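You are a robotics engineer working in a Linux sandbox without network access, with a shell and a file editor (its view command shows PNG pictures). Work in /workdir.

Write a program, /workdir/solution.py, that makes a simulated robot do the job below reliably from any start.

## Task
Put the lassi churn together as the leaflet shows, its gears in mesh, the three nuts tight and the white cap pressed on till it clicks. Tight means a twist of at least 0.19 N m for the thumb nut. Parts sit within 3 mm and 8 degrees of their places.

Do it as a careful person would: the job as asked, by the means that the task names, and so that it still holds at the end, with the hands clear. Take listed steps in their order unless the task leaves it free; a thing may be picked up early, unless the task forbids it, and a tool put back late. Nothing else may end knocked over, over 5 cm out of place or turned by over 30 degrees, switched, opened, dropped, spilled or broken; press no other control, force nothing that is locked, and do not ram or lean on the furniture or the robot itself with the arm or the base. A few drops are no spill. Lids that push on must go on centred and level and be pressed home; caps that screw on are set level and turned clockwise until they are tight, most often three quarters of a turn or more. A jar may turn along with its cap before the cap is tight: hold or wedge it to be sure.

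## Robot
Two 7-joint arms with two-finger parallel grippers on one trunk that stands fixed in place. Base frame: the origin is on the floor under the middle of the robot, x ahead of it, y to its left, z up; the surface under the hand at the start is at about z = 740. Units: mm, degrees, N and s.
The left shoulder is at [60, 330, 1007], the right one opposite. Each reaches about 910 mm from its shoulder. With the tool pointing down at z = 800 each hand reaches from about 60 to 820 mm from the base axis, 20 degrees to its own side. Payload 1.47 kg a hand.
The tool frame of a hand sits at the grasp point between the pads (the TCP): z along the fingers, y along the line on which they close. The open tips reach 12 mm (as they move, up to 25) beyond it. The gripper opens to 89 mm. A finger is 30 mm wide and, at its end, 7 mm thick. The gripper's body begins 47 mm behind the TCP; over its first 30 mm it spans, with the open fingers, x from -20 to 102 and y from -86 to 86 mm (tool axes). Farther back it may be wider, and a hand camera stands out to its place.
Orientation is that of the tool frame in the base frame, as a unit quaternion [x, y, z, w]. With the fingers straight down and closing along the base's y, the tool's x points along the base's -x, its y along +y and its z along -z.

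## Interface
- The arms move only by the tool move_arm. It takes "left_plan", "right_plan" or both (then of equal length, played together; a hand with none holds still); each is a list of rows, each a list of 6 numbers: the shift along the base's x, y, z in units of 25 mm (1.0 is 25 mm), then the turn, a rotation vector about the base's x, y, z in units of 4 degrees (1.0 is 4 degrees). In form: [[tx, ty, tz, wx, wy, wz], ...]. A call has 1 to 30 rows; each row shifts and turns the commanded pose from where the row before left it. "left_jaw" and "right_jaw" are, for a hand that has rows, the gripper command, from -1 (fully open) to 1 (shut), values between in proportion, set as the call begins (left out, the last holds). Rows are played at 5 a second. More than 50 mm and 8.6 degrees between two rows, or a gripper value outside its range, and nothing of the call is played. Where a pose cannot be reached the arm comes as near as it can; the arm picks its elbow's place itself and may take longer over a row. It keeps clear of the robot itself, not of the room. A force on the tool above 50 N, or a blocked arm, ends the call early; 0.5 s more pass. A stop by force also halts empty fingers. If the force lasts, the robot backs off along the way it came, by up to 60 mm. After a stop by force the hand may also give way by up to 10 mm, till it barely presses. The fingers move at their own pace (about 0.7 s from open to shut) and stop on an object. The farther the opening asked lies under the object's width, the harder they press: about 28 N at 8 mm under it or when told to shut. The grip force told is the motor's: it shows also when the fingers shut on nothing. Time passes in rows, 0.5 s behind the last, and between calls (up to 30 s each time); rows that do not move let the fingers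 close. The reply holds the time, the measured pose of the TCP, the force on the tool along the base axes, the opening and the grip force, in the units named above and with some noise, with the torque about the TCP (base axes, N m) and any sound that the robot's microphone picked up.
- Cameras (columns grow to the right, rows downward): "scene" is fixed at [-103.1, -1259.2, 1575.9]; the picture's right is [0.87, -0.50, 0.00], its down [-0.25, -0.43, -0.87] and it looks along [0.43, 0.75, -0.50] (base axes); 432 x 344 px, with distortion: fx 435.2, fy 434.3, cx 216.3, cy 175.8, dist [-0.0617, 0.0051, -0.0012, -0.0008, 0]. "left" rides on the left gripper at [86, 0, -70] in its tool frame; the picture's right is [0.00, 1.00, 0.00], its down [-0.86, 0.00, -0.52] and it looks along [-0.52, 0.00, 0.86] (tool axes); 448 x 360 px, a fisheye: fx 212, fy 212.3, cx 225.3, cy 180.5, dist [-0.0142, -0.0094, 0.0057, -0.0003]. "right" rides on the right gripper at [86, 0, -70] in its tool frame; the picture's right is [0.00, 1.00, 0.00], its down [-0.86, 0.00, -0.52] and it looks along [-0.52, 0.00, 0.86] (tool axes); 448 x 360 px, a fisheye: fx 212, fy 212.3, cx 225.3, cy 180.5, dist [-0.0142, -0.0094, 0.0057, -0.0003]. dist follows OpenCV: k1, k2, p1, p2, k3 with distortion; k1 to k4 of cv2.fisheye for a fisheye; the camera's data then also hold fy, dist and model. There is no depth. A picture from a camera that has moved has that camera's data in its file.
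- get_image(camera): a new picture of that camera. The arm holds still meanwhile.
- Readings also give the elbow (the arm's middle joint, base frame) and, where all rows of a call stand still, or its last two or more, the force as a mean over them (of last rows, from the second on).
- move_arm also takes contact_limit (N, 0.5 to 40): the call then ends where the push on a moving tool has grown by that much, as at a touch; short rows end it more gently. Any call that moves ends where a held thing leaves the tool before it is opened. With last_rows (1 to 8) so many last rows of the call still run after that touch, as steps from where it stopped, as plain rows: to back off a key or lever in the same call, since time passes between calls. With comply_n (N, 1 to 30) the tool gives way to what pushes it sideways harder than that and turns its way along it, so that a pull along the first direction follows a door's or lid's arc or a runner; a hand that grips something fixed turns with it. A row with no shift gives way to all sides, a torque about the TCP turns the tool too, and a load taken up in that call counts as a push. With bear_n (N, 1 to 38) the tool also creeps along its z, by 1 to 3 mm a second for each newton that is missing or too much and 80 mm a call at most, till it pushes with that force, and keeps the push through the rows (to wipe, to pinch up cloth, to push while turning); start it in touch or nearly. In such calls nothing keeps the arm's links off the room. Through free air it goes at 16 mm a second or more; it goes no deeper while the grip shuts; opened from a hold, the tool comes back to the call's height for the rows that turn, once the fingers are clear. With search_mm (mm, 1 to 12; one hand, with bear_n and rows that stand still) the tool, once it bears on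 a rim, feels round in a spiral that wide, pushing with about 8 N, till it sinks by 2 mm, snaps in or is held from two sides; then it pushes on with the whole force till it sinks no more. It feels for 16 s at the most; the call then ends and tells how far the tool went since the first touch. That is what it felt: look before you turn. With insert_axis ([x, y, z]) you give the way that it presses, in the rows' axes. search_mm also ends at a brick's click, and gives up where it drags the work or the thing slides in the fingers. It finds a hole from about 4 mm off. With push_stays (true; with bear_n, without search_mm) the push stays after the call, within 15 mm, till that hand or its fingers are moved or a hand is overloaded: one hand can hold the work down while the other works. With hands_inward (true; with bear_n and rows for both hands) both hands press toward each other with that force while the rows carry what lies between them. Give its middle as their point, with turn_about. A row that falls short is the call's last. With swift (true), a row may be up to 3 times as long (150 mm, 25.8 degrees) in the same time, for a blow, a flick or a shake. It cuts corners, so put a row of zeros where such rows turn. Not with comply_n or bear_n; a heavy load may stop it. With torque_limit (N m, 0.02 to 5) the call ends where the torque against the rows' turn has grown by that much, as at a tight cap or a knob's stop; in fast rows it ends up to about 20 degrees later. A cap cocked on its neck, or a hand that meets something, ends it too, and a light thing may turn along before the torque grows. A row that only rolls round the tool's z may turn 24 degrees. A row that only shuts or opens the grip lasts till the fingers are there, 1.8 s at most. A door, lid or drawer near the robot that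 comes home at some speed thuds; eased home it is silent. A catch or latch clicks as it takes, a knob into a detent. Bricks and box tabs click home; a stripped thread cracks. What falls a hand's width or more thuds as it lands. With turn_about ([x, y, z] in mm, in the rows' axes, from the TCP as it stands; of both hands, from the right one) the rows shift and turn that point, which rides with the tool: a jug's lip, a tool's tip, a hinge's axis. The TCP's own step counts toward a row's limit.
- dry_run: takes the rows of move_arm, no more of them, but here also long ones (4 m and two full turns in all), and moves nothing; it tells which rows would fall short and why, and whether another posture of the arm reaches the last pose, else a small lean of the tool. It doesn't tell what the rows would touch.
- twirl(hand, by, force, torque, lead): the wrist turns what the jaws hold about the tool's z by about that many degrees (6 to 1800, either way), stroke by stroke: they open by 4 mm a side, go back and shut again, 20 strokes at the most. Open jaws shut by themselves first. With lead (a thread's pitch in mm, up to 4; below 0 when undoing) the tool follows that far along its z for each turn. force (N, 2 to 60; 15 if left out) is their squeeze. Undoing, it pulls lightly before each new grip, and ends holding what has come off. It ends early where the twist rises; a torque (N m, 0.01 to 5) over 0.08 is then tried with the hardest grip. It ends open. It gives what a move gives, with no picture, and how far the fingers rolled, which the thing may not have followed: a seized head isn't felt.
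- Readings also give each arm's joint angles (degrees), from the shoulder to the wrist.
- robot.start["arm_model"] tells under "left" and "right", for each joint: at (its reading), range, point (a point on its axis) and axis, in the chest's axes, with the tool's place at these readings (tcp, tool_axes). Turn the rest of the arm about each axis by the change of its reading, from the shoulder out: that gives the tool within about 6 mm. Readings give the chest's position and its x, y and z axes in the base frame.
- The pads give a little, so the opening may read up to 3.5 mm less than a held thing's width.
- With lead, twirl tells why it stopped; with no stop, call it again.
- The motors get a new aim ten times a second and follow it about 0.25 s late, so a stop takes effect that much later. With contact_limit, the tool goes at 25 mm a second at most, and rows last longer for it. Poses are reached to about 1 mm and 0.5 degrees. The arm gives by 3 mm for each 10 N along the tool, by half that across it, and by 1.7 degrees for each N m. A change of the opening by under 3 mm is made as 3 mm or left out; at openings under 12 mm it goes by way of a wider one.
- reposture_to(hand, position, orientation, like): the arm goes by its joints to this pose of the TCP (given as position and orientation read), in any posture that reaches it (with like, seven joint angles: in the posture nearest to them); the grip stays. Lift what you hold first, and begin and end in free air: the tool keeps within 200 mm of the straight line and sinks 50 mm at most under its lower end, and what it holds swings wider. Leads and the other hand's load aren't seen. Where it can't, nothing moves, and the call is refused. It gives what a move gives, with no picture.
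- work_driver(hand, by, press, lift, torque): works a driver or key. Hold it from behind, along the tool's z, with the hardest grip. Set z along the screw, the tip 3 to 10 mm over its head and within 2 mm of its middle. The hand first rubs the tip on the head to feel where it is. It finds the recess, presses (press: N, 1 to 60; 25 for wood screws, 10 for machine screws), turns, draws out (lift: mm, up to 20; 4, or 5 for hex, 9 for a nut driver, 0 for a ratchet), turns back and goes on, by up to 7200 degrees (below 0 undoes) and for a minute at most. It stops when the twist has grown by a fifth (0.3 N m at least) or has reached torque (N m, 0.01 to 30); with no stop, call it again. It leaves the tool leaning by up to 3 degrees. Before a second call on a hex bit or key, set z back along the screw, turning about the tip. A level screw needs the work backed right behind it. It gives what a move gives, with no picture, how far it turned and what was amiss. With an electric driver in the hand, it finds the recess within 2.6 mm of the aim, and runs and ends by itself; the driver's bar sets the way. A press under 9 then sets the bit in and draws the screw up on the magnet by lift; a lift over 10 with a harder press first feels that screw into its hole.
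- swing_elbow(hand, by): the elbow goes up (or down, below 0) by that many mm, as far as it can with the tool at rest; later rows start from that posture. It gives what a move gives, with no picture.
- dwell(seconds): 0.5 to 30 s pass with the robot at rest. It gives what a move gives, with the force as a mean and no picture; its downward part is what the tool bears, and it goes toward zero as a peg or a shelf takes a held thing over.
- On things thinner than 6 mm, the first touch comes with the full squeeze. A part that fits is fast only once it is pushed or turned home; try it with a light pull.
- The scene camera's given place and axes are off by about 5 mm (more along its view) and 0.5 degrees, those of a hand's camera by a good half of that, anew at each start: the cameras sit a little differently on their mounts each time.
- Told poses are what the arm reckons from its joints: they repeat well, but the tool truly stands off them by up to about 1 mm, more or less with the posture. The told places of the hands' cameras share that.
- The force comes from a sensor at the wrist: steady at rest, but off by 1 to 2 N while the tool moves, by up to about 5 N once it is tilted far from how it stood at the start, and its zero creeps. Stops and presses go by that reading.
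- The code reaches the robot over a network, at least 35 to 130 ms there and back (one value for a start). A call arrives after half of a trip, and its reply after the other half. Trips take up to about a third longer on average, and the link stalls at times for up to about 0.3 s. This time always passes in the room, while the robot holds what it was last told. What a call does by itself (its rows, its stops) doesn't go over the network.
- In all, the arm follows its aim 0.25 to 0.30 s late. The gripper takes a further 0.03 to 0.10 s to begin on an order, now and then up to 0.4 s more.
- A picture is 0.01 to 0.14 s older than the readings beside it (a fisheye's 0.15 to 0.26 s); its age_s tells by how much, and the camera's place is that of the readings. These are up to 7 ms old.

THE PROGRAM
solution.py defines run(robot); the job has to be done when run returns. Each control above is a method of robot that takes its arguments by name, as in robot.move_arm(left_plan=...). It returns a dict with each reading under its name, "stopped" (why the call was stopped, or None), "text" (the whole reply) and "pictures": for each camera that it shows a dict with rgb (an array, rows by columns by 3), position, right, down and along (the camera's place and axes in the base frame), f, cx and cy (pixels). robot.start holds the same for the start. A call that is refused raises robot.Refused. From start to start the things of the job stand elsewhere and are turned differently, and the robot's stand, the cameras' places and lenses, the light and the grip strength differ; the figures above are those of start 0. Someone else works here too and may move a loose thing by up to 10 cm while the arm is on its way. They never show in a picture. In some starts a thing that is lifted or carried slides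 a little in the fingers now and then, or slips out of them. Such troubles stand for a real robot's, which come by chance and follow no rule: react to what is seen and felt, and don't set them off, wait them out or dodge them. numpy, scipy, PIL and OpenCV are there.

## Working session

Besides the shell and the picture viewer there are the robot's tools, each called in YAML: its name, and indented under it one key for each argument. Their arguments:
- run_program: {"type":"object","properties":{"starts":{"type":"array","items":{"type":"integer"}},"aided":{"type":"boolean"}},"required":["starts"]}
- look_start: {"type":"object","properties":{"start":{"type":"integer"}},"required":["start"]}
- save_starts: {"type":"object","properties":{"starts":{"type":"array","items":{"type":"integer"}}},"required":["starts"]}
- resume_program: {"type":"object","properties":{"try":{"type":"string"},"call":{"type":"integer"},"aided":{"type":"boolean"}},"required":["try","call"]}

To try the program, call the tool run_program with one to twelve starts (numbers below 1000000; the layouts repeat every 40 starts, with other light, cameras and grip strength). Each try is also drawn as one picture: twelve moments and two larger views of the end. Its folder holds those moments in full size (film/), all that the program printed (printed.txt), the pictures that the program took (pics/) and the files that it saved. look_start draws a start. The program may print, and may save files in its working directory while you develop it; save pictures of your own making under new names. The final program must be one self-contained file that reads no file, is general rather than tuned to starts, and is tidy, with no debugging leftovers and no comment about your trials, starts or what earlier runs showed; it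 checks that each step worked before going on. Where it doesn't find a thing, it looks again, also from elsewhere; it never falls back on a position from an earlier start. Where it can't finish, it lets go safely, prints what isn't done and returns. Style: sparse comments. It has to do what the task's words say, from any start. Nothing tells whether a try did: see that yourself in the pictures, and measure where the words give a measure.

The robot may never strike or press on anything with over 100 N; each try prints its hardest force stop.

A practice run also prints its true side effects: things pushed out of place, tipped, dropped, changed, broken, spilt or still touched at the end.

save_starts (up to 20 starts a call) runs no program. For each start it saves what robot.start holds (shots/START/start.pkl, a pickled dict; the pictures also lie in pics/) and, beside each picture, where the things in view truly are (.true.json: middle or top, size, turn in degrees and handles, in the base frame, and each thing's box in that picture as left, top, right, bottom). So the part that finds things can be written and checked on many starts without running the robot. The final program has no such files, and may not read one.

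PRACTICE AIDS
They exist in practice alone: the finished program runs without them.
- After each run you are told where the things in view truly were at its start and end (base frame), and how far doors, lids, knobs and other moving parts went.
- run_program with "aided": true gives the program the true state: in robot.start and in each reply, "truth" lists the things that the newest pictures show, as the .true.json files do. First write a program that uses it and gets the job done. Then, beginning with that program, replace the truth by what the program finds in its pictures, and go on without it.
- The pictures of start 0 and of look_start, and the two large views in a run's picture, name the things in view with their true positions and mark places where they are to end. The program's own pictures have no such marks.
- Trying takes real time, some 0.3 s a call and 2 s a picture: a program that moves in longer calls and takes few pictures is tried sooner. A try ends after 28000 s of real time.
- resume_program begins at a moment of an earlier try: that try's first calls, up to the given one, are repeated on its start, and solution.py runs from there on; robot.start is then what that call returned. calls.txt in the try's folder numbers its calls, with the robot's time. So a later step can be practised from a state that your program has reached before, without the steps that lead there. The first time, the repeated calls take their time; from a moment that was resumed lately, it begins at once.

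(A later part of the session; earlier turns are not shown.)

```bash
cd /workdir
cat src/j_job.py
```

```text
# ---------------------------------------------------------------- looking, carrying and handling

MOST_SURVEYS = 6


def lookouts(arm, turn_number):
    """Tool poses for views of the arm's half of the table."""
    outside, aside = np.sign(arm.shoulder[1]), polar(135 * turn_number, 60 * bool(turn_number))
    places = (450, 470), (650, 470), (650, 250), (450, 250), (450, 30), (630, 30)
    return [shift(*aside + [x, y * outside + 50, 960]) @ pointing((45 * (turn_number % 3) - 90) * outside) for x, y in places]


class Worker:
    """Finds, takes and puts down parts, with one arm at a time."""

    def __init__(self, robot):
        self.robot = robot
        self.arms = self.left, self.right = Arm(robot, 'left'), Arm(robot, 'right')
        self.bench = None
        self.focus = None  # where the next part is looked for first
        self.surveys = 0

    @contextlib.contextmanager
    def attempt(self, topic):
        """Reports a step that does not work out, and goes on after it."""
        try:
            yield
        except (Mishap, self.robot.Refused, ValueError, IndexError, cv2.error) as trouble:
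            print(f'{topic}: {trouble}')

    def begin(self):
        for arm in sorted(self.arms, key=lambda arm: abs(arm.pose[1, 3])):
            arm.swing(arm.rest)
        for turn_number in range(3):
            with self.attempt('First look'):
                self.bench = Bench([view for arm in self.arms for view in self.look_over(arm, turn_number)])
                return
        raise Mishap('the things on the table are not to be made out')

    @staticmethod
    def look_over(arm, turn_number):
        """Views of the arm's half of the table from high above; they also serve to calibrate its camera."""
        views = []
        for goal in lookouts(arm, turn_number):
            arm.move(goal, pace=45, opening=89)
            views.append(arm.look())
        arm.move(arm.rest, pace=45)
        calibrate(views)
        learn_colours(views)
        return views

    def survey(self):
        """Looks the table over again, from other places each time."""
        self.surveys += 1
        views, room = [], Room(self.bench)
        for arm in [arm for arm in self.arms if not arm.held]:
            for base in lookouts(arm, self.surveys):
                tools = [shift(z=rise) @ base for rise in (-50, -25, 0, 25)]
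                tools = [tool for tool in tools if room.hand_gap(tool, 89, 16) > 50 and arm.reaches(tool)]
                if tools:
                    self.travel(arm, tools[0], None if arm.opening > 87 else 89)
                    views.append(arm.look())
        if self.surveys % 2:
            self.bench.dismissed.clear()
        self.bench.take_stock(views)
        if self.bench.wanted('shaft'):
            self.bench.seek_shaft(views)

    def park(self, *arms):
        for arm in arms:
            if np.linalg.norm(between(arm.aim, arm.rest)) > 10:
                self.carry(arm, arm.rest)

    def travel(self, arm, goal, opening=None):
        self.park(*[other for other in self.arms if other is not arm])
        self.carry(arm, goal, opening)

    def carry(self, arm, goal, opening=None):
        far = apart(arm.aim[:3, 3], goal[:3, 3]) > 170
        route = plan_route(Room(self.bench), arm, goal, {arm.opening, opening or arm.opening}, 900 if far else TABLE)
        stopped = arm.move(*route, pace=42)
        if not stopped and (far or abs(arm.joints - arm.posture(route[-1], roll_room=1)).max() > 20):
            stopped = arm.swing(route[-1])
        if not stopped and opening is not None:
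            arm.set_fingers(opening)
        if not stopped and np.linalg.norm(between(arm.aim, goal)) > 0.1:
            stopped = arm.move(goal, pace=20)
        self.check_hold(arm)
        if stopped or np.linalg.norm(between(arm.pose, goal)) > 6:
            arm.bar(goal)
            arm.back_off()
            raise HeldUp(f'the {arm.side} arm was held up on its way')

    def check_hold(self, arm):
        if arm.held and arm.opening < max(arm.grip.width - 6, arm.grip.width / 2):
            part, arm.held = Part(arm.held.kind, arm.pose @ arm.held.pose), None
            arm.set_fingers(arm.grip.width)
            self.miss(part)
            raise Slip(f'the {part.kind} slipped out of the fingers')

    def miss(self, part):
        """Notes where to look first for a part that has got away."""
        self.focus = np.r_[part.middle[:2], self.bench.ground(part.middle)]
        self.bench.dismissed.clear()
        self.bench.suspect(part.kind, self.focus)

    def look_at(self, arm, bases, points, others=()):
        """Two views of some points from different sides, taken near one of the tool poses `bases`."""
        for _ in range(3):
            with contextlib.suppress(HeldUp):
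                views = []
                for tool in self.viewpoints(arm, bases, points, others):
                    self.travel(arm, tool, None if arm.held or arm.opening > 87 else 89)
                    views.append(arm.look())
                return views
        raise Mishap(f'the {arm.side} arm keeps being held up')

    def viewpoints(self, arm, bases, points, others):
        room, opening = Room(self.bench), arm.opening if arm.held else 89
        steps = np.array(list(itertools.product((-120, -60, -30, 0, 30, 60), (-120, -75, -45, 0, 45, 75, 120), (0, 30, 65, 110))))
        tools = np.array([shift(*step) @ base for base in bases for step in apply(turn(z=heading_of(base)), steps)])
        costs = np.add.outer([0.001 * np.linalg.norm(between(arm.aim, base)[3:]) + 1 + base[2, 2] for base in bases],
                             np.linalg.norm(steps * [0.003, 0.002, 0.004], axis=1)).ravel()
        usable = arm.may_reach(tools)
        usable[usable] = room.hand_gap(tools[usable], opening, 16, arm.held) > 14.5
        trials = []
        for k in itertools.islice((k for k in np.argsort(costs) if usable[k] and arm.reaches(tools[k])), 150):
            sight = arm.sight.moved(tools[k], opening, arm.held)
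            line = sight.pose[:3, 3] - points.mean(axis=0)
            trials.append((tools[k], 1.5 * sight.shows(points, others, 3).mean() - costs[k] - 0.001 * np.linalg.norm(line), unit(line)))
        if not trials:
            raise Mishap(f'the {arm.side} arm has no view of {points.mean(axis=0).round()}')
        first, _, line = best_of(trials)
        second, _ = best_of((tool, merit + min(np.linalg.norm(other - line), 0.55) + tool[:3, 0] @ first[:3, 0])
                            for tool, merit, other in trials)
        return sorted((first, second), key=lambda tool: apart(tool[:3, 3], arm.aim[:3, 3]))

    def nearest_arms(self, point):
        """The empty hands, the handiest first."""
        return sorted((arm for arm in self.arms if not arm.held), key=lambda arm: max(apart(arm.shoulder, point), 560)
                      + 0.1 * apart(arm.shoulder, point) - 40 * (apart(arm.aim[:3, 3], point) < 150))

    def inspect(self, part):
        """Looks closely at a loose part and brings the bench up to date; looks again if it lay well aside."""
        bench = self.bench
        for _ in range(2):
            middle = part.middle
            girth = max(part.shape.girth, 55 * (not part.sure and apart(middle, bench.pot.middle) < 1))
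            height = max(middle[2] + 55, 830) + 30 * bench.in_pot(middle) + 50 * (part.kind in PLATES and not part.sure)
            bases = [shift(*middle[:2], height) @ pointing(heading, pitch) @ shift(-15)
                     for heading in range(0, 360, 45) for pitch in (0, -25)]
            around = np.r_[middle + polar(ANY_WAY, girth + 12), apply(part.pose, part.shape.bulk[:24])]
            bench.measure(part, self.look_at(self.nearest_arms(middle)[0], bases, around, bench.built[:5]))
            if part not in bench.loose or apart(part.middle, middle) < 25:
                return

    def locate(self, kind):
        bench = self.bench
        while self.surveys < MOST_SURVEYS:
            hideouts = [np.r_[bench.pot.middle[:2], bench.ground(bench.pot.middle)]] * (kind in FAINT and self.surveys > 1)
            for _ in range(7):
                if hideouts and not bench.candidates(kind, self.focus):
                    bench.suspect(kind, hideouts.pop())
                for part in bench.candidates(kind, self.focus)[:1]:
                    try:
                        self.inspect(part)
                    except Mishap:
                        bench.dismiss(part)
                        raise
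                    if part in bench.loose and part.kind == kind:
                        return part
            self.survey()
        raise Mishap(f'the {kind} is not to be seen')

    def take(self, arm, part, grip):
        def failure(reason):
            if np.linalg.norm(between(arm.failed_at, tool)) < 10:
                arm.bar(tool)
            arm.failed_at = tool
            return Mishap(reason)

        tool, screens, bulk = part.pose @ grip.approach, self.bench.screens(part), apply(part.pose, part.shape.bulk)
        self.travel(arm, withdrawn(tool, 26), grip.opening)
        view = arm.look()
        shown = view.shows(bulk, screens).sum() / max(view.shows(bulk).sum(), 1)
        if shown > 0.6:
            pose, score = refit(part, [view], (3, 3, 0.1, 0.1, 0.1, 2), screens)
            if score < 0.2 or part.kind in PATCH and overlap(part.kind, pose, view) < shown * (0.1 if part.kind in WHITE else 0.4):
                raise failure(f'the {part.kind} is no longer where it was')
            tool = pose @ grip.approach
        arm.move(withdrawn(tool, 20))
        if self.lower(arm, tool, pace=4) > 2.5:
            arm.move(withdrawn(tool, 26))
            raise failure(f'the fingers do not get round the {part.kind}')
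        arm.set_fingers(0)
        if not -4.5 < arm.opening - grip.width < (1.5 if part.kind in WHITE else 3):
            if arm.opening < 2:
                self.bench.dismiss(part)
            arm.set_fingers(grip.opening)
            arm.move(withdrawn(tool, 26))
            raise failure(f'the fingers missed the {part.kind}')
        hold = inverse(arm.pose) @ tool
        arm.held, arm.grip = Part(part.kind, shift(hold[0, 3], 0, hold[2, 3]) @ inverse(grip.hold)), grip

    def pick_up(self, arm, part, grip):
        self.take(arm, part, grip)
        self.bench.remove(part)
        arm.origin = arm.pose @ arm.held.pose
        view = arm.look().moved(np.eye(4), arm.opening)
        pose, arm.clarity = refit(arm.held, [view], (1.5, 1.5, 0.1, 0.1, 0.1, 2 if part.kind in PERIOD else 0.1), spread=1)
        if arm.clarity > 0.2 and apart(pose @ grip.hold[:, 3], arm.held.pose @ grip.hold[:, 3]) < 2.5:
            arm.held.pose = pose
        arm.rise(28, pace=7)
        self.check_hold(arm)

    def lower(self, arm, tool, pace=2.0, force=3):
        """Goes toward a pose till the hand touches something; tells how far above it the hand stays."""
        for _ in range(3):
            before = arm.pose[2, 3]
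            touched = arm.move(tool, pace=pace, contact_limit=force)
            if not touched or before - arm.pose[2, 3] < 1.5 or arm.pose[2, 3] - tool[2, 3] < 2.5:
                break
        self.check_hold(arm)
        return arm.pose[2, 3] - tool[2, 3]

    def let_go(self, arm, spare=9):
        part = Part(arm.held.kind, arm.pose @ arm.held.pose)
        arm.held = None
        arm.set_fingers(arm.grip.width + spare)
        arm.move(withdrawn(arm.aim, 24), pace=8)
        return part

    def set_down(self, arm, goal):
        tool = goal @ arm.grip.hold
        self.travel(arm, shift(z=24) @ tool)
        self.lower(arm, tool, pace=3)
        self.bench.loose.append(self.let_go(arm, 20))
        self.focus = goal[:3, 3]

    def move_aside(self, part, taker=None, shun=None, suits=lambda goal: True):
        """Stands a part on a roomy spot where the arm `taker` can take it well; tells whether a way to do so was found."""
        room = Room(self.bench, [part])
        poses = [part.pose]
        if part.kind in REVERSIBLE and tilt_of(part.pose) > 60:
            poses.append(reversed_pose(part.kind, part.pose))
        for arm in self.nearest_arms(part.middle):
            spots = self.bench.free_spots(part, [arm.shoulder, (taker or arm).shoulder], shun)
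            for pose in poses:
                part.pose = pose
                for grip in itertools.islice(grips(part, room, arm, False), 60):
                    goal = plan_setting_down(part, room, arm, grip, spots, suits)
                    if goal is not None:
                        self.pick_up(arm, part, grip)
                        self.set_down(arm, goal)
                        return True
        return False

    def unload(self, *arms):
        """Puts down whatever the hands hold, on a free spot or else where it came from."""
        for arm in arms or self.arms:
            if arm.held:
                part = Part(arm.held.kind, arm.pose @ arm.held.pose)
                spots = self.bench.free_spots(part, [arm.shoulder]) * (part.kind != 'shaft')
                goal = plan_setting_down(part, Room(self.bench), arm, arm.grip, spots)
                self.set_down(arm, arm.origin if goal is None else goal)


# ---------------------------------------------------------------- the assembly

STEPS = ['shaft', 'star', 'sleeve', 'star', 'deck', 'small gear', 'middle gear', 'large gear',
         'spacer', 'spacer', 'spacer', 'cover', 'nut', 'nut', 'nut', 'crank', 'cap']
# How far above its seat a part meets the peg or hole that it goes on.
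ENTRY = {'shaft': 20, 'deck': 18, 'small gear': 14, 'middle gear': 13, 'large gear': 13, 'spacer': 32, 'cover': 35,
         'nut': 12, 'crank': 19, 'cap': 7}
SHORT = {'shaft': -5, 'star': 4, 'sleeve': 4, 'spacer': 4}  # how far above its seat the hand may have to let go of a part
FAVOURED = {'shaft': 4, 'crank': 1}  # so many of the first seats are as the leaflet draws them
ON_SHAFT = 'star', 'sleeve', 'deck'
SHAFT_LENGTH, THREAD, PITCH = 98.0, 7.5, 1.25
TIGHT = 0.19
REACH = 688.0


def meshing(gear, kind, place):
    """The pose at a place in which a gear of this kind meshes with another."""
    way = bearing(place - gear.pose[:3, 3])
    return shift(*place) @ turn(z=way + 180 + (180 + (way - yaw_of(gear.pose)) * TEETH[gear.kind]) / TEETH[kind])


class Assembler(Worker):
    accepted_strain = REACH + 12

    def work(self):
        self.begin()
        pot = self.bench.pot
        pot.pose = min((pot.pose, pot.pose @ turn(z=180)),
                       key=lambda pose: max(self.strain(pose), REACH - 15) + 0.05 * abs(wrap(yaw_of(pose) + 90)))
        for _ in range(len(STEPS) + 8):
            if not self.to_do():
                return
            self.see_through(self.to_do()[0])
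        raise Mishap('the work keeps coming apart')

    def to_do(self):
        return STEPS[len(self.bench.built) - 1:] if self.bench else STEPS

    def see_through(self, kind):
        bench, to_do = self.bench, self.to_do()
< truncated lines 310-412 >
... np.arange(0, 360, 360 / TEETH[kind])]
            return [seat for seat in seats if kind == 'middle gear' or abs(wrap(yaw_of(seat) - yaw_of(deck), 90)) <= 10]
        if kind in ('spacer', 'nut'):
            return [deck @ shift(*STUDS[count] + 20 * (kind == 'nut') * UP) @ turn(z=yaw) for yaw in ANY_WAY]
        if kind == 'cover':
            return [deck @ shift(*LARGE_PIN + 16 * UP)]
        gear = shift(*apply(deck, LARGE_PIN)) @ turn(z=yaw_of(bench.fitted('large gear')[0].pose))
        if kind == 'crank':
            seats = [gear @ shift(z=32) @ turn(z=yaw) for yaw in QUARTERS]
            return sorted(seats, key=lambda seat: abs(wrap(yaw_of(seat) - yaw_of(deck) + 90)))
        return [gear @ shift(z=44.5) @ turn(z=yaw) for yaw in ANY_WAY]

    def entry(self, kind):
        return ENTRY.get(kind) or self.bench.fitted('shaft')[0].pose[2, 3] + SHAFT_LENGTH - self.seats(kind)[0][2, 3]

    def install(self, kind):
        """Fits the next part of this kind, or first makes it easier to take."""
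        def ways(part):
            for choice in [seats[:FAVOURED[kind]], seats] if kind in FAVOURED else [seats]:
                for arm in self.nearest_arms(part.middle):
                    plan = plan_fitting(part, room, arm, choice, self.entry(kind), SHORT.get(kind, 0))
                    if plan:
                        yield arm, *plan

        part = self.locate(kind)
        seats, room = self.seats(kind), Room(self.bench, [part])
        for arm, grip, seat in ways(part):
            self.pick_up(arm, part, grip)
            return self.fit_held(arm, seat)
        fitter = min(self.arms, key=lambda arm: (apart(arm.shoulder, seats[0][:3, 3]) > REACH + 10, apart(arm.shoulder, part.middle)))
        if not self.move_aside(part, fitter, suits=lambda goal: kind != 'shaft' or any(ways(Part(kind, self.bench.grounded(goal))))):
            self.make_room(part, fitter)

    def make_room(self, part, fitter):
        """Clears away what keeps the hands from a part."""
        bench = self.bench
        if bench.in_pot(part.middle) and bench.fitted('shaft'):
            if any(grips(part, Room(bench, [part, *bench.built[1:]]), self.right, False)):
                return self.fish_out(part)
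        elif 80 < apart(part.middle, bench.pot.middle) < 160 and any(grips(part, Room(bench, [part, *bench.built]), fitter, False)):
            self.slide_pot([part.middle])
            self.inspect(part)
            if part not in bench.loose or self.move_aside(part, fitter):
                return
        for other in sorted(bench.loose, key=lambda other: apart(other.middle, part.middle) - other.shape.girth):
            if other is not part and other in bench.loose and apart(other.middle, part.middle) < 100 + other.shape.girth:
                self.inspect(other)
                if other not in bench.loose or self.move_aside(other, shun=lambda p: np.linalg.norm(p - part.middle[:2], axis=2) < 120):
                    return
        bench.dismiss(part)
        raise Mishap(f'there is no way to take the {part.kind}')

    def fish_out(self, part):
        """One hand lifts out the shaft, with what is on it, while the other takes a part from the bottom of the pot."""
        bench, arm = self.bench, self.left
        shaft, *riders = bench.built[1:]
        self.watch_churn(arm)
        plan = plan_fitting(shaft, Room(bench, [shaft]), arm, [level(shaft.pose)], ENTRY['shaft'], 0)
        if not plan:
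            raise Mishap('the shaft cannot be lifted out')
        self.pick_up(arm, shaft, plan[0])
        self.park(arm)
        for _ in range(4):
            with self.attempt(part.kind):
                if part in bench.loose:
                    self.inspect(part)
                if part in bench.loose:
                    self.move_aside(part)
        self.unload(self.right)
        if arm.held:
            self.fit_held(arm, plan[1], in_sight=not riders)
            for rider in riders:
                self.confirm(arm, Part(rider.kind, bench.built[1].pose @ inverse(level(shaft.pose)) @ rider.pose))

    def fit_held(self, arm, seat, in_sight=True):
        kind, arm.clicked = arm.held.kind, False
        try:
            for _ in range(3):
                seat = self.line_up(arm, seat, in_sight)
                if self.insert(arm, seat):
                    break
                arm.rise((shift(z=self.entry(kind) + 8) @ seat @ inverse(arm.held.pose) - arm.aim)[2, 3], pace=5)
                self.check_hold(arm)
            else:
                raise Mishap(f'the {kind} does not go on')
        except Slip:
            # What is lost right over its seat may well have dropped onto it.
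            if kind in ('nut', 'cap') or apart(self.focus, Part(kind, seat).middle) > 8:
                raise
            self.bench.loose.pop()
            arm.rise(24, pace=8)
            arm.set_fingers(45)
        else:
            if kind == 'nut':
                self.tighten(arm)
            elif kind == 'cap':
                self.press_home(arm, seat)
            else:
                if kind == 'crank':
                    self.turn_crank(arm)
                seat = shift(*seat[:3, 3]) @ turn(z=yaw_of(self.let_go(arm).pose))
        self.confirm(arm, Part(kind, seat))

    def line_up(self, arm, seat, in_sight):
        """Measures the churn and the held part with the same camera, and brings the part over its seat."""
        bench, held = self.bench, arm.held
        entry = self.entry(held.kind)
        for lift in 16, 36:
            seat = min(self.seats(held.kind), key=lambda other: abs(wrap(yaw_of(other) - yaw_of(seat))))
            points = apply(seat, np.r_[polar(ANY_WAY[::2], 7) + entry * UP, polar(ANY_WAY[::2], 14) + (entry - 12) * UP])
            points = np.r_[points, apply(bench.pot.pose, polar(ANY_WAY[::3], 85) + RIM * UP)]
            views = self.look_at(arm, [shift(z=entry + lift) @ seat @ inverse(held.pose)], points)
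            if bench.measure_churn(views):
                break
        else:
            self.unload()
            self.survey()
            raise Mishap('the churn has been moved')
        if in_sight:
            self.measure_held(arm, views)
        seat = min(self.seats(held.kind), key=lambda other: abs(wrap(yaw_of(other) - yaw_of(seat))))
        self.travel(arm, shift(*self.mouth(held.kind) + (entry + 8) * UP) @ seat @ inverse(held.pose))
        return seat

    def measure_held(self, arm, views):
        """Finds how far the held part has slid down or swung between the pads."""
        held = arm.held
        in_hand = [view.moved(np.eye(4), view.opening) for view in views[-1:]]
        pivot, down = shift(z=tip_reach(arm.opening) - 5), -arm.aim[2, :3]
        swings = (0, -6, 6) if held.shape.radius > 45 else (0,)
        twist = 3 if held.kind in PERIOD else 0.1
        slack = 0.15 + 3 * abs(down[0]), 0.5, 3, 0.1, 2 if len(swings) > 1 else 0.1, twist
        colour = None if held.kind in (*WHITE, 'deck') else held.colour
        trials = [fit(held.shape, held.pose, in_hand, (0.15, 0.5, 0.02, 0.02, 0.02, twist), colour, reaches=(2, 1, 0.5))]
        for slide, swing in itertools.product((0, 1.5, 3, 4.5, 6, 8), swings):
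            start = shift(*slide * down) @ pivot @ turn(y=swing) @ inverse(pivot) @ held.pose
            pose, score = fit(held.shape, start, in_hand, slack, colour, reaches=(2, 1, 0.5))
            if np.linalg.norm(between(held.pose, pose)[[0, 2, 4]] / [1.5, 1.5, 3]) > 1:
                trials.append((pose, score - 0.04))
        pose, score = best_of(trials)
        if score < 0.55 * arm.clarity or abs(between(held.pose, pose)[4]) > 8:
            raise Mishap(f'the {held.kind} has slid in the fingers')
        held.pose = pose

    def mouth(self, kind):
        """How far the free top of the shaft leans aside, for the parts that go over it."""
        if kind not in ON_SHAFT:
            return np.zeros(3)
        return self.bench.fitted('shaft')[0].pose[:3, 2] * [SHAFT_LENGTH, SHAFT_LENGTH, 0]

    def insert(self, arm, seat):
        """Lowers the held part onto its seat, feeling for the way where it is held up; tells whether it got there."""
        kind = arm.held.kind
        entry, rest = self.entry(kind), {'nut': THREAD, 'cap': 2}.get(kind, 0)

        def lower_to(height, pace=2.0):
            tool = shift(z=seat[2, 3] + height - 1.5 - (arm.aim @ arm.held.pose)[2, 3]) @ arm.aim
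            return self.lower(arm, tool, pace, 3 if kind in ON_SHAFT else 6) - 1.5

        def feel(width):
            arm.play(np.zeros((3, 6)), bear_n=4, search_mm=width, insert_axis=[0, 0, -1])

        def try_steps(steps, height, width=0.0):
            start = arm.aim @ arm.held.pose
            for x, y, yaw in steps:
                arm.rise(3)
                arm.move(nudged(start, [x, y, 3, 0, 0, yaw]) @ inverse(arm.held.pose))
                if width and lower_to(height) > 2.7:
                    feel(width)
                if lower_to(height) < 2.7:
                    return True
            return False

        ring = [(*polar(way, radius)[:2], 0) for radius in (1.7, 3.2) for way in np.arange(0, 350, 102 / radius)]
        if kind in ON_SHAFT:
            turns = [(0, 0, yaw) for yaw in (6, -6, 13, -13)] * (kind == 'star')
            if lower_to(entry - 5.5) > 2 and not try_steps(turns[:2] + ring + turns[2:], entry - 6.5):
                return False
            arm.move(shift(*(seat - arm.aim @ arm.held.pose)[:2, 3]) @ arm.aim, pace=1, contact_limit=3)
            if kind != 'deck':
                return lower_to(0, pace=4) < entry - 18
        left, near = lower_to(rest), 10 if kind == 'shaft' else 2.5
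        if left > near and kind != 'shaft':
            self.measure_held(arm, [arm.look()])
            left = lower_to(rest)
        for _ in range(3):
            if left < near:
                return True
            if kind in ('nut', 'cap'):
                return try_steps(ring, rest)
            if kind == 'crank' and 7 < left < 14:
                return try_steps([(0, 0, yaw) for yaw in (0, 6, -6, 0, 13, -13, 24, -24, 36, -36)], rest, 1.8)
            feel(3.5)
            before, left = left, lower_to(rest)
            if kind in TEETH and left > max(before - 2, 2.5):
                step = 7 if kind == 'small gear' else 60 / TEETH[kind]
                return try_steps([(0, 0, sense * k * step) for k in (1, 2, 3) for sense in (1, -1)], rest)
        return left < near

    def turn_crank(self, arm):
        """Turns the crank, and the gears with it, square to the deck as the leaflet draws it."""
        crank = arm.aim @ arm.held.pose
        angle = wrap(yaw_of(self.bench.fitted('deck')[0].pose) - yaw_of(crank), 90)
        goal = crank @ turn(z=angle) @ inverse(arm.held.pose)
        if abs(angle) > 3 and Room(self.bench).hand_gap(goal, arm.opening + 9) > 0.5 and arm.reaches(goal):
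            arm.move(goal, spin=3, torque_limit=0.15)

    def tighten(self, arm):
        """Runs the nut down its stud, stroke by stroke, till it bears the twist that is asked for."""
        width, turned = arm.grip.width, 0.0
        height = arm.aim[2, 3]
        arm.held = None
        try:
            for _ in range(14):
                arm.set_fingers(width + 12)
                arm.roll(arm.roll_room()[0])
                sunk = min(turned / 360 * PITCH, THREAD)
                arm.move(shift(*arm.aim[:2, 3], height - sunk) @ pointing(heading_of(arm.aim)))
                arm.set_fingers(0)
                if abs(arm.opening - width) > 3:
                    raise Mishap('the nut has come off its stud')
                before = arm.joints[6]
                resisted = arm.roll(arm.roll_room()[1], torque_limit=0.12)
                turned += abs(arm.joints[6] - before)
                if resisted and any(self.prove_tight(arm, width, TIGHT + spare) for spare in (0.03, 0.005)):
                    return
            raise Mishap('the nut does not get tight')
        finally:
            arm.set_fingers(width + 12)
            arm.rise(24, pace=8)

    def prove_tight(self, arm, width, torque):
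        arm.set_fingers(width + 12)
        arm.roll(arm.roll_room()[0])
        arm.set_fingers(0)
        if not arm.roll(90, spin=4, torque_limit=torque):
            return False
        # A stop by torque lets the wrist spring back, so the pads slip forward once more.
        arm.roll(120, spin=12)
        return True

    def press_home(self, arm, seat):
        """Presses the cap till it clicks, first as it is held, then with the shut fingers."""
        arm.play(np.zeros((6, 6)), bear_n=18)
        cap = self.let_go(arm)
        for force in 28, 38, 38:
            if not arm.clicked:
                arm.set_fingers(0)
                arm.aim = arm.pose  # a push leaves the robot's aim deeper than the tool
                top = shift(*cap.pose[:2, 3], seat[2, 3] + cap.shape.high[2] - 1 + tip_reach(0)) @ pointing(heading_of(arm.aim))
                arm.move(shift(z=10) @ top)
                self.lower(arm, top)
                arm.play(np.zeros((10, 6)), bear_n=force)
                arm.rise(32, pace=8, opening=40, rest=3)
        if not arm.clicked:
            raise Mishap('the cap does not click')

    def confirm(self, arm, part):
        """Checks in a picture that the part sits where it should."""
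        bench = self.bench
        others = bench.built[:1] if part.kind in ('shaft', 'star', 'sleeve') else bench.built[-4:]
        slack = {'shaft': (1, 1, 0.1, 2, 2, 1), 'crank': (2, 2, 0.1, 5, 5, 3)}.get(part.kind, (2, 2, 0.1, 0.1, 0.1, 3))
        if part.kind == 'crank':
            part.pose = part.pose @ turn(y=9)  # droops till the cap holds it
        views = [arm.look()]
        for _ in range(3):
            pose, score = refit(part, views, slack, others)
            coloured = part.kind not in PATCH or part.kind in WHITE or max(overlap(part.kind, pose, view) for view in views) > 0.35
            if score > 0.22 and coloured and apart(pose[:3, 3], part.pose[:3, 3]) < 4:
                if part.kind in TEETH or part.kind == 'deck':
                    part.pose = shift(*pose[:2, 3], part.pose[2, 3]) @ turn(z=yaw_of(pose))
                bench.add_to_churn(part)
                return
            views = self.look_at(arm, [shift(z=10) @ arm.aim], apply(part.pose, part.shape.bulk[:40]), bench.built[:1])
            on_pot = inverse(bench.pot.pose) @ part.pose
            bench.measure_churn(views, True)
            part.pose = bench.pot.pose @ on_pot
        self.miss(part)
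        raise Mishap(f'the {part.kind} is not on its seat')


def run(robot):
    assembler = Assembler(robot)
    with assembler.attempt('Stopped'):
        assembler.work()
    if assembler.bench:
        with assembler.attempt('Putting down'):
            assembler.unload()
        with assembler.attempt('Drawing back'):
            assembler.park(*assembler.arms)
    print(f'Not fitted: {", ".join(assembler.to_do())}.' if assembler.to_do() else 'The churn is put together.')
```

View /workdir/runs/038_start273/film.png

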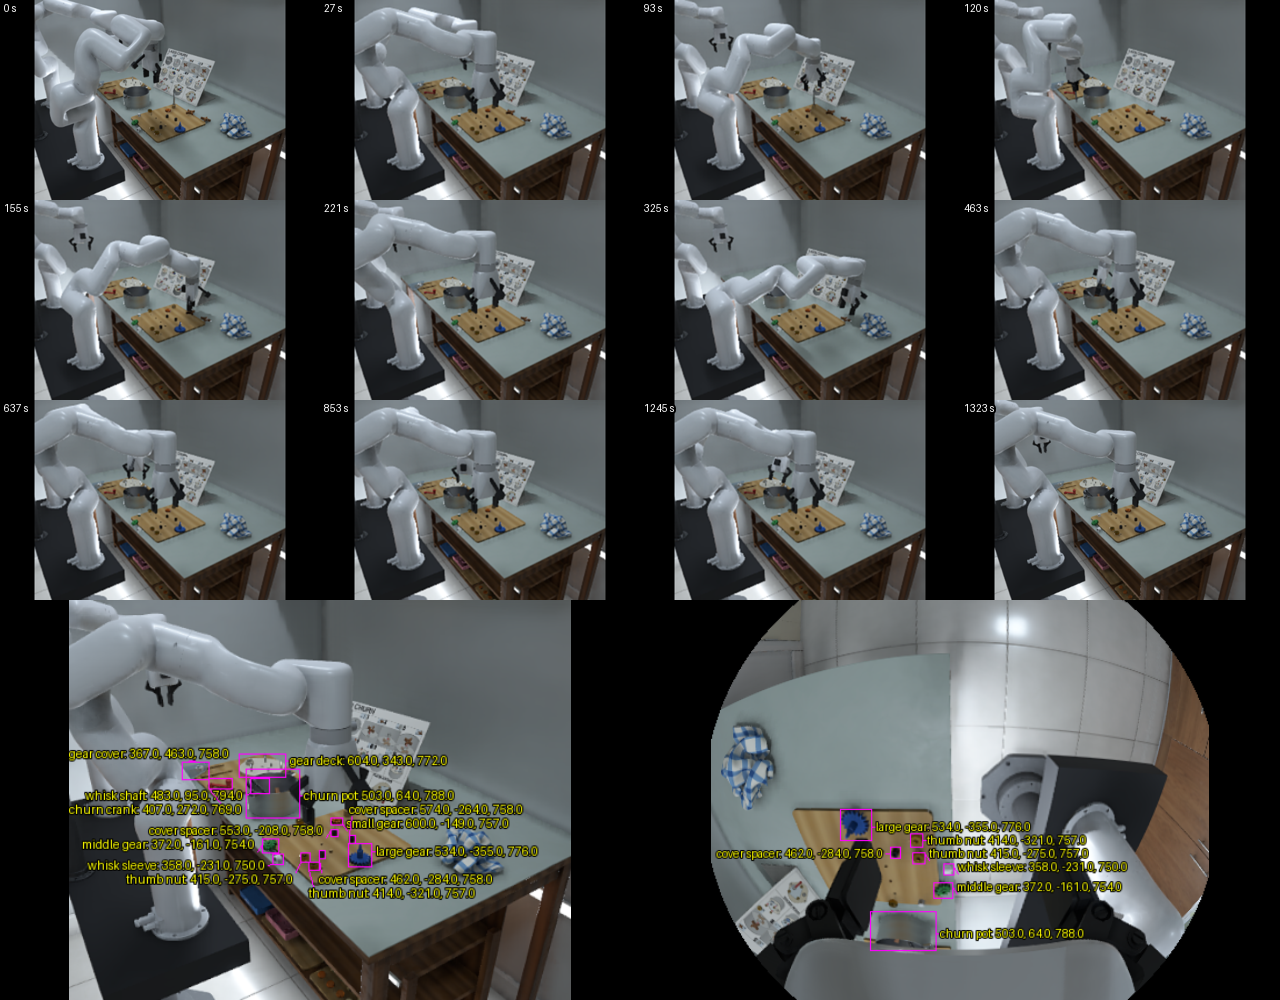

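```bash
cd /workdir && cat dev.py | head -120; head -150 runs/038_start273/calls.txt | cut -c1-200
```

```text
# dev helpers: loads src/[a-z]_*.py into this namespace
import glob,pickle,json,sys,time
for _f in sorted(glob.glob('/workdir/src/[a-y]_*.py')): exec(compile(open(_f).read(),_f,'exec'))
np.set_printoptions(precision=2,suppress=True,linewidth=170)
NOM=shift(86,0,-70); _a=np.arcsin(0.5173); NOM[:3,:3]=np.array([[0,1,0],[-np.cos(_a),0,-np.sin(_a)],[-np.sin(_a),0,np.cos(_a)]]).T
def mkview(pic,cam,opening=89):
    v=View(pic,cam,None,opening); v.hand=v.told@inverse(NOM); v.raw=np.asarray(pic['rgb']); return v
def loadlog(f,cams):
    out=[]
    for n,side,o in pickle.load(open(f,'rb')):
        v=mkview(o['pictures'][side],cams[side]); v.name=n; v.side=side; out.append(v)
    return out
class P:
    def __init__(s,shape,pose,colour=None): s.shape,s.pose,s.colour=shape,pose,colour
def show(v,parts=(),at=None,half=None,n=300,gain=1.0,img=None,label='',others=()):
    "crop round `at` with the model edges dotted in"
    if at is None: at=apply(parts[0].pose,parts[0].shape.middle)
    if half is None: half=parts[0].shape.radius*1.1+2
    at=np.array(at,float); c=v.project(at[None])[0]; h=half*212/np.linalg.norm(at-v.pose[:3,3]); s=n/(2*h)
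    M=np.array([[-s,0,n/2+s*c[0]],[0,-s,n/2+s*c[1]]])
    src=getattr(v,'raw',v.rgb)[...,::-1] if img is None else img
    im=cv2.warpAffine(np.clip(src.astype('f')*gain,0,255).astype(np.uint8),M,(n,n),flags=cv2.INTER_CUBIC)
    for p in parts:
        o=Outline(p.shape,p.pose,v,None,others)
        if len(o.points):
            for q,sd in zip(v.project(apply(p.pose,o.points))@M[:,:2].T+M[:,2],o.sides):
                cv2.circle(im,tuple(int(x) for x in np.round(q*4)),4,(0,255,255) if sd else (255,0,255),-1,cv2.LINE_AA,2)
    if label: cv2.putText(im,str(label),(2,12),0,0.42,(0,0,0),3); cv2.putText(im,str(label),(2,12),0,0.42,(255,255,255),1)
    return im
def grid(ims,cols,f='v/a.jpg'):
    ims=list(ims); ims+=[np.zeros_like(ims[0])]*(-len(ims)%cols)
    cv2.imwrite(f,np.vstack([np.hstack(ims[i:i+cols]) for i in range(0,len(ims),cols)]),[cv2.IMWRITE_JPEG_QUALITY,88])
def sift_ba(cam,V):
    from scipy.optimize import least_squares
    S=cv2.SIFT_create(contrastThreshold=0.02); F=[]
    for v in V:
        g=cv2.resize(cv2.cvtColor(v.raw,cv2.COLOR_RGB2GRAY),None,fx=2,fy=2,interpolation=cv2.INTER_CUBIC)
        m=np.zeros_like(g); m[:430]=1
        k,d=S.detectAndCompute(g,m); F.append(((np.array([x.pt for x in k])-0.75)/2,d))
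    A=[]
    for i,j in itertools.combinations(range(len(V)),2):
        if np.linalg.norm(V[i].told[:3,3]-V[j].told[:3,3])<15: continue
        M=[a for a,b in cv2.BFMatcher().knnMatch(F[i][1],F[j][1],k=2) if a.distance<.75*b.distance]
        if len(M)>5: A.append((i,j,F[i][0][[m.queryIdx for m in M]],F[j][0][[m.trainIdx for m in M]]))
    def res(x):
        cam.mount=nudged(np.eye(4),x); r=[]
        for i,j,a,b in A:
            ra,rb=V[i].rays(a),V[j].rays(b); t=unit(V[i].pose[:3,3]-V[j].pose[:3,3])
            r.append(212*(unit(np.cross(t,ra))*rb).sum(1))
        return np.r_[np.concatenate(r),x/[3,3,3,.3,.3,.3]*.3]
    x=np.zeros(6)
    for s in (4,1.5,.5): x=least_squares(res,x,loss='cauchy',f_scale=s).x
    r=res(x); print('sift',x,len(r),(abs(r)<1).sum())
def loadlog(f,cams):
    out=[]
    for n,side,o in pickle.load(open(f,'rb')):
        v=mkview(o['pictures'][side],cams[side],o.get('w',89)); v.name=n; v.side=side; v.o=o; out.append(v)
    return out
def cams32():
    c=dict(left=Camera(),right=Camera()); c['right'].mount=nudged(np.eye(4),np.array([3.8,-1,6.8,-.35,.35,.2])); c['left'].mount=nudged(np.eye(4),np.array([-.3,1,2.2,0,.3,0])); return c
def whole(v,n=400,gain=1.2,parts=(),label=''):
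    at=v.pose[:3,3]+200*v.rays([225,150]); return show(v,parts,at,140,n,gain,label=label or getattr(v,'name',''))
def loadrun(d):
    c=dict(left=Camera(),right=Camera()); V=loadlog(d+'/log.pkl',c)
    for side in c:
        S=[v for v in V if v.side==side and v.name=='survey'][:6]; calibrate(S)
        if 'learn_colours' in globals(): learn_colours(S)
    return V
KIND=lambda n:{'gear deck':'deck','gear cover':'cover'}.get(n,n if n.endswith('gear') else n.split()[-1])
def tpose(t):
    "pose of a level thing from its truth entry"
    k=KIND(t['name']); R=turn(z=t['yaw']); sh=SHAPES[k]; m=sh.middle.copy()
    if k=='deck': m[2]=10
    return shift(*t['centre'])@R@shift(*-m)
RUNS=[f'runs/017_start{s}' for s in (45,47,58,69,75,77)]
PAL=dict(table=(150,170,150),wood=(90,150,190),white=(255,255,255),cream=(190,230,240),steel=(130,100,100),black=(0,0,0),brown=(20,50,110),orange=(0,130,255),brass=(0,230,230),red=(0,0,230),green=(0,200,0),blue=(255,0,0),blend=(150,150,170))
class Run:
    "pictures and fits of a traced run"
    def __init__(s,d):
        import os
        s.d=d=d if d.startswith('runs') else glob.glob(f'runs/{d.split(":")[0].zfill(3)}_start{d.split(":")[1]}')[0]
        s.D=D=pickle.load(open(d+'/dbg.pkl','rb')); s.cams={}
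        for side,(m,c) in D['cams'].items(): s.cams[side]=Camera(); s.cams[side].mount=m; s.cams[side].cast=c
        F=sorted((int(os.path.basename(f).split('_')[0]),f) for f in glob.glob(d+'/pics/*.png'))
        F=[f for n,f in F if n and 'scene' not in f]; s.meta={v[0]:(v,f) for v,f in zip(D['views'],F)}; s.cache={}; s.fits=D['fits']
    def __getitem__(s,n):
        if isinstance(n,(list,tuple)): return [s[k] for k in n]
        if n not in s.cache:
            (n,side,hand,w,held),f=s.meta[n]; pic=json.load(open(f[:-3]+'json')); pic=pic.get('camera_data',pic); pic['rgb']=cv2.imread(f)[...,::-1]
            v=View(pic,s.cams[side],hand,w,held and Part(*held)); v.raw=pic['rgb']; v.n=v.name=n; v.side=side; s.cache[n]=v
        return s.cache[n]
    def bench(s,n):
        st=[x for x in s.D['states'] if x['n']<=n][-1]; b=Bench.__new__(Bench)
        b.chart=Chart((250,-720),(1100,760),2.0); b.fine_chart=Chart((250,-720),(1000,760),1.0)
        for k in('loose','built','boards'): setattr(b,k,[Part(*p) for p in st[k]])
        b.front,b.leaflet=st['front'],st['leaflet']; sh=b.chart.places.shape[:2]; b.clutter=np.unpackbits(st['clutter'])[:sh[0]*sh[1]].reshape(sh)>0; b.aims=st['aims']; b.dismissed=[]
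        return b
    def showfits(s,n0,n1,n=260,gain=1.1):
        ims=[]
        for k,kind,pose,vs,held in s.fits:
            if n0<=k<=n1:
                for v in s[vs]:
                    if held: v=v.moved(np.eye(4),v.opening)
                    ims.append(show(v,[Part(kind,pose)],half=SHAPES[kind].radius*1.2+6,n=n,gain=gain,label=f'{k} {kind} v{v.n}'))
        return ims
def mosaic(V,z=750,B=None,extra=()):
    ch=Chart((250,-720),(1100,760),2.0); L,w=ch.lay(V,z,lambda v:[v.rgb[...,k] for k in(2,1,0)]); im=np.ascontiguousarray(np.clip(np.moveaxis(L,0,2)*1.2,0,255).astype(np.uint8))
    if B:
        cv2.drawContours(im,cv2.findContours(np.uint8(B.on_table(ch.places)),cv2.RETR_LIST,cv2.CHAIN_APPROX_NONE)[0],-1,(0,0,255))
    for p in ([*B.loose,*B.built,*B.boards] if B else [])+list(extra):
        q=np.int32((apply(p.pose,p.shape.hull)[:,:2]-ch.low)[:,::-1]/2); cv2.polylines(im,[cv2.convexHull(q)],True,(0,255,255) if p.kind not in WHITE else (255,0,255))
    return im[::-1,::-1]
def survey(R,n0=0): return R[[n for n in R.meta if n>n0][:12]]
1 4.9 s reposture_to
2 9.4 s reposture_to
3 10.7 s move_arm
4 11.5 s move_arm
5 11.6 s get_image
6 13.3 s move_arm
7 14.2 s move_arm
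8 14.2 s get_image
9 15.9 s move_arm
10 16.7 s move_arm
11 16.8 s get_image
12 18.5 s move_arm
13 19.3 s move_arm
14 19.4 s get_image
15 21.8 s move_arm
16 23.4 s move_arm
17 23.5 s get_image
18 25.8 s move_arm
19 27.4 s move_arm
20 27.5 s get_image
21 31.3 s move_arm
22 32.8 s move_arm
23 33.6 s move_arm
24 33.7 s get_image
25 35.5 s move_arm
26 36.3 s move_arm
27 36.4 s get_image
28 38.0 s move_arm
29 38.9 s move_arm
30 39.0 s get_image
31 40.8 s move_arm
32 41.6 s move_arm
33 41.7 s get_image
34 44.1 s move_arm
35 45.7 s move_arm
36 45.8 s get_image
37 47.3 s move_arm
38 48.1 s move_arm
39 48.2 s get_image
40 52.5 s move_arm
41 87.5 s move_arm
42 88.8 s reposture_to
43 90.2 s move_arm
44 91.0 s move_arm
45 91.1 s get_image
46 92.8 s move_arm
47 93.8 s move_arm
48 94.6 s move_arm
49 94.7 s get_image
50 100.5 s move_arm
51 102.3 s move_arm
52 103.2 s move_arm
53 104.0 s move_arm
54 104.1 s get_image
55 105.0 s move_arm
56 106.7 s move_arm
57 108.3 s move_arm
58 109.1 s move_arm
59 109.2 s get_image
60 110.7 s move_arm
61 113.6 s move_arm
62 114.6 s reposture_to
63 116.0 s move_arm
64 116.9 s move_arm
65 116.9 s get_image
66 119.2 s move_arm
67 120.5 s move_arm
68 121.3 s move_arm
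69 121.6 s get_image
70 125.1 s move_arm
71 126.6 s move_arm
72 129.9 s move_arm
73 131.3 s move_arm
74 133.0 s move_arm
75 134.2 s move_arm
76 135.0 s move_arm
77 135.1 s get_image
78 139.1 s move_arm
79 140.0 s reposture_to
80 142.0 s move_arm
81 143.4 s move_arm
82 144.3 s move_arm
83 144.3 s get_image
84 146.0 s move_arm
85 146.8 s move_arm
86 146.9 s get_image
87 152.2 s move_arm
88 154.1 s move_arm
89 154.9 s move_arm
90 155.0 s get_image
91 156.1 s move_arm
92 157.7 s move_arm
93 159.3 s move_arm
94 160.2 s move_arm
95 160.2 s get_image
96 161.9 s move_arm
97 165.8 s move_arm
98 166.9 s reposture_to
99 167.7 s move_arm
100 168.6 s move_arm
101 168.7 s get_image
102 170.3 s move_arm
103 171.2 s move_arm
104 171.2 s get_image
105 174.4 s move_arm
106 175.2 s move_arm
107 177.4 s move_arm
108 178.4 s move_arm
109 181.8 s move_arm
110 183.0 s move_arm
111 184.6 s move_arm
112 185.8 s move_arm
113 186.7 s move_arm
114 186.7 s get_image
115 188.3 s move_arm
116 190.1 s move_arm
117 191.1 s move_arm
118 192.0 s move_arm
119 192.1 s get_image
120 193.7 s move_arm
121 194.6 s move_arm
122 194.6 s get_image
123 198.8 s move_arm
124 199.7 s move_arm
125 199.8 s get_image
126 201.8 s move_arm
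127 202.7 s move_arm
128 202.7 s get_image
129 207.6 s move_arm
130 208.4 s move_arm
131 208.5 s get_image
132 210.7 s move_arm
133 211.6 s move_arm
134 211.7 s get_image
135 221.0 s move_arm
136 222.5 s reposture_to
137 227.8 s move_arm
138 229.3 s reposture_to
139 230.3 s move_arm
140 231.1 s move_arm
141 231.2 s get_image
142 232.8 s move_arm
143 233.8 s move_arm
144 233.9 s get_image
145 265.9 s move_arm
146 266.8 s move_arm
147 266.8 s get_image
148 268.4 s move_arm
149 269.3 s move_arm
150 270.1 s move_arm
```

```bash
cd /workdir && sed -n 300,415p src/j_job.py; ls runs/038_start273/pics | grep png | head -50 | tr '\n' ' '; cat runs/038_start273/pics/$(ls runs/038_start273/pics | grep json | sed -n 25p)
```

```text
                return
            self.see_through(self.to_do()[0])
        raise Mishap('the work keeps coming apart')

    def to_do(self):
        return STEPS[len(self.bench.built) - 1:] if self.bench else STEPS

    def see_through(self, kind):
        bench, to_do = self.bench, self.to_do()
        self.focus, self.surveys = bench.boards[0].middle, 0
        bench.dismissed, self.left.barred, self.right.barred = [], [], []
        for _ in range(16):
            with self.attempt(kind):
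                self.unload()
                if self.strain(bench.pot.pose) > self.accepted_strain:
                    self.slide_pot()
                self.install(kind)
            if self.to_do() != to_do:
                return
            if self.surveys >= MOST_SURVEYS:
                break
        raise Mishap(f'the {kind} could not be fitted')

    def strain(self, pot):
        """How far the arms have to reach, at the most, with the pot in this pose."""
        right = [apart(self.right.shoulder, point) for point in apply(pot, STUDS)]
        left = [apart(self.left.shoulder, point) for point in apply(pot, [SPOUT, LARGE_PIN])]
        return max(right + left)

    def plan_slide(self, clear_of, stuck):
        """The shift of the pot that serves best: short, on the bare table and with little in its way."""
        bench, pot = self.bench, self.bench.pot

        def trouble(step):
            rim = pot.pose[:3, 3] + polar(ANY_WAY, 87) + np.linspace(0.25, 1, 4)[:, None, None] * step
            crowding = sum(max(168 - apart(pot.middle + step, point), 0) for point in clear_of)
            crowding += 0.1 * sum(max(140 - apart(pot.middle + step, part.middle), 0) for part in bench.loose)
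            overreach = max(self.strain(shift(*step) @ pot.pose) - REACH + 8, 0) * (0.1 if clear_of else 1)
            barred = rim[..., 0].min() < bench.front + 20 or step[0] > 0 and bench.leaflet_distance(rim).min() < 15
            return (np.linalg.norm(step) + 8 * (overreach + crowding) + 60 * (bench.ground(rim) == BOARD).sum() + 1e4 * barred
                    + sum(2000 if part in stuck else 70 for part in bench.in_the_way(step)))

        return min(lifted(np.mgrid[-240:141:10, -200:201:10].reshape(2, -1).T, 0), key=trouble)

    def slide_pot(self, clear_of=()):
        """Slides the pot along the table till every seat is within reach, or away from some points."""
        bench, pot = self.bench, self.bench.pot
        stuck = bench.candidates('shaft', pot.middle)
        for _ in range(5):
            step = self.plan_slide(clear_of, stuck)
            if not clear_of:
                self.accepted_strain = max(self.accepted_strain, self.strain(shift(*step) @ pot.pose) + 12) + 2
                if self.strain(pot.pose) < self.accepted_strain:
                    return
            if not bench.in_the_way(step):
                return self.drag_pot(step)
            track = pot.pose[:2, 3] + np.linspace(0, 1, 6)[:, None, None, None] * step[:2]
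            for part in bench.in_the_way(step):
                if part in bench.loose:
                    self.inspect(part)
                if part in bench.in_the_way(step):
                    self.move_aside(part, shun=lambda places: np.linalg.norm(places - track, axis=-1).min(axis=0) < 150)
                    stuck.append(part)
        raise Mishap('there is no room to slide the pot')

    def drag_pot(self, step):
        bench, pot = self.bench, self.bench.pot
        handle = (bench.fitted('deck') or [pot])[0]
        room = Room(bench, [handle])

        def lag(grip):
            tool = handle.pose @ grip.hold
            return tool[2, 2] - unit((tool - pot.pose)[:2, 3]) @ unit(step[:2])

        for arm in self.nearest_arms(pot.middle):
            self.watch_churn(arm)
            for grip in sorted(itertools.islice(grips(handle, room, arm, True), 150), key=lag):
                tool = handle.pose @ grip.hold
                if arm.reaches(*[shift(*share * step + lift * UP) @ tool for share, lift in ((0.5, 0), (1, 0), (1, 25))]):
                    self.take(arm, handle, grip)
                    start = arm.pose
                    arm.move(shift(*step) @ arm.aim, pace=5, contact_limit=25)
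                    bench.shift_churn(shift(*(arm.pose - start)[:2, 3]))
                    self.let_go(arm, 20)
                    return self.watch_churn(arm)
        raise Mishap('the pot cannot be slid along')

    def watch_churn(self, arm):
        middle = apply(self.bench.pot.pose, RIM * UP)
        bases = [shift(*middle + 85 * UP) @ pointing(heading) @ shift(-30) for heading in range(0, 360, 45)]
        if not self.bench.measure_churn(self.look_at(arm, bases, middle + polar(ANY_WAY, 90)), True):
            self.survey()
            raise Mishap('the pot has been moved')

    def seats(self, kind):
        """The poses in which the next part of this kind may sit."""
        bench = self.bench
        count, pot = len(bench.fitted(kind)), bench.pot.pose
        if kind == 'shaft':
            return [pot @ shift(z=5.7) @ turn(z=yaw) for yaw in sorted(ANY_WAY, key=lambda yaw: yaw % 90)]
        if kind == 'deck':
            return [pot @ shift(z=RIM + 4)]
        shaft = level(bench.fitted('shaft')[0].pose)
        if kind in ('star', 'sleeve'):
            seat = shaft @ shift(z=24.3 + 14 * len(bench.fitted('star')) + 16 * len(bench.fitted('sleeve')))
            return [seat @ turn(z=yaw) for yaw in (QUARTERS if kind == 'star' else ANY_WAY)]
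        deck = bench.fitted('deck')[0].pose
        if kind == 'small gear':
            return [deck @ turn(z=yaw_of(shaft) - yaw_of(deck) + yaw) for yaw in QUARTERS]
        if kind in TEETH:
            seat = meshing(bench.built[-1], kind, apply(deck, MIDDLE_PIN if kind == 'middle gear' else LARGE_PIN))
            seats = [seat @ turn(z=yaw) for yaw in np.arange(0, 360, 360 / TEETH[kind])]
            return [seat for seat in seats if kind == 'middle gear' or abs(wrap(yaw_of(seat) - yaw_of(deck), 90)) <= 10]
        if kind in ('spacer', 'nut'):
            return [deck @ shift(*STUDS[count] + 20 * (kind == 'nut') * UP) @ turn(z=yaw) for yaw in ANY_WAY]
        if kind == 'cover':
000_left.png 000_right.png 000_scene.png 006_left.png 009_left.png 013_left.png 016_left.png 020_left.png 024_left.png 029_right.png 032_right.png 036_right.png 039_right.png 043_right.png 046_right.png 054_right.png 059_right.png 065_right.png 071_right.png 078_right.png 083_right.png 092_right.png 099_right.png 103_right.png 108_right.png 113_right.png 120_right.png 123_right.png 135_right.png 140_right.png 144_right.png 147_right.png 150_right.png 154_right.png 157_right.png 165_left.png 169_left.png 173_left.png 177_left.png 185_right.png 188_right.png 194_right.png 199_right.png 206_right.png 209_right.png 220_right.png 225_right.png 229_right.png 232_right.png 235_right.png {"position": [747.5, -309.6, 873.4], "right": [-0.8088, -0.5881, 0.0005], "down": [-0.5046, 0.6944, 0.5131], "along": [-0.3021, 0.4148, -0.8584], "f": 212.0, "cx": 225.3, "cy": 180.5, "fy": 212.3, "dist": [-0.0142, -0.0094, 0.0057, -0.0003], "model": "fisheye", "age_s": 0.185}
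```

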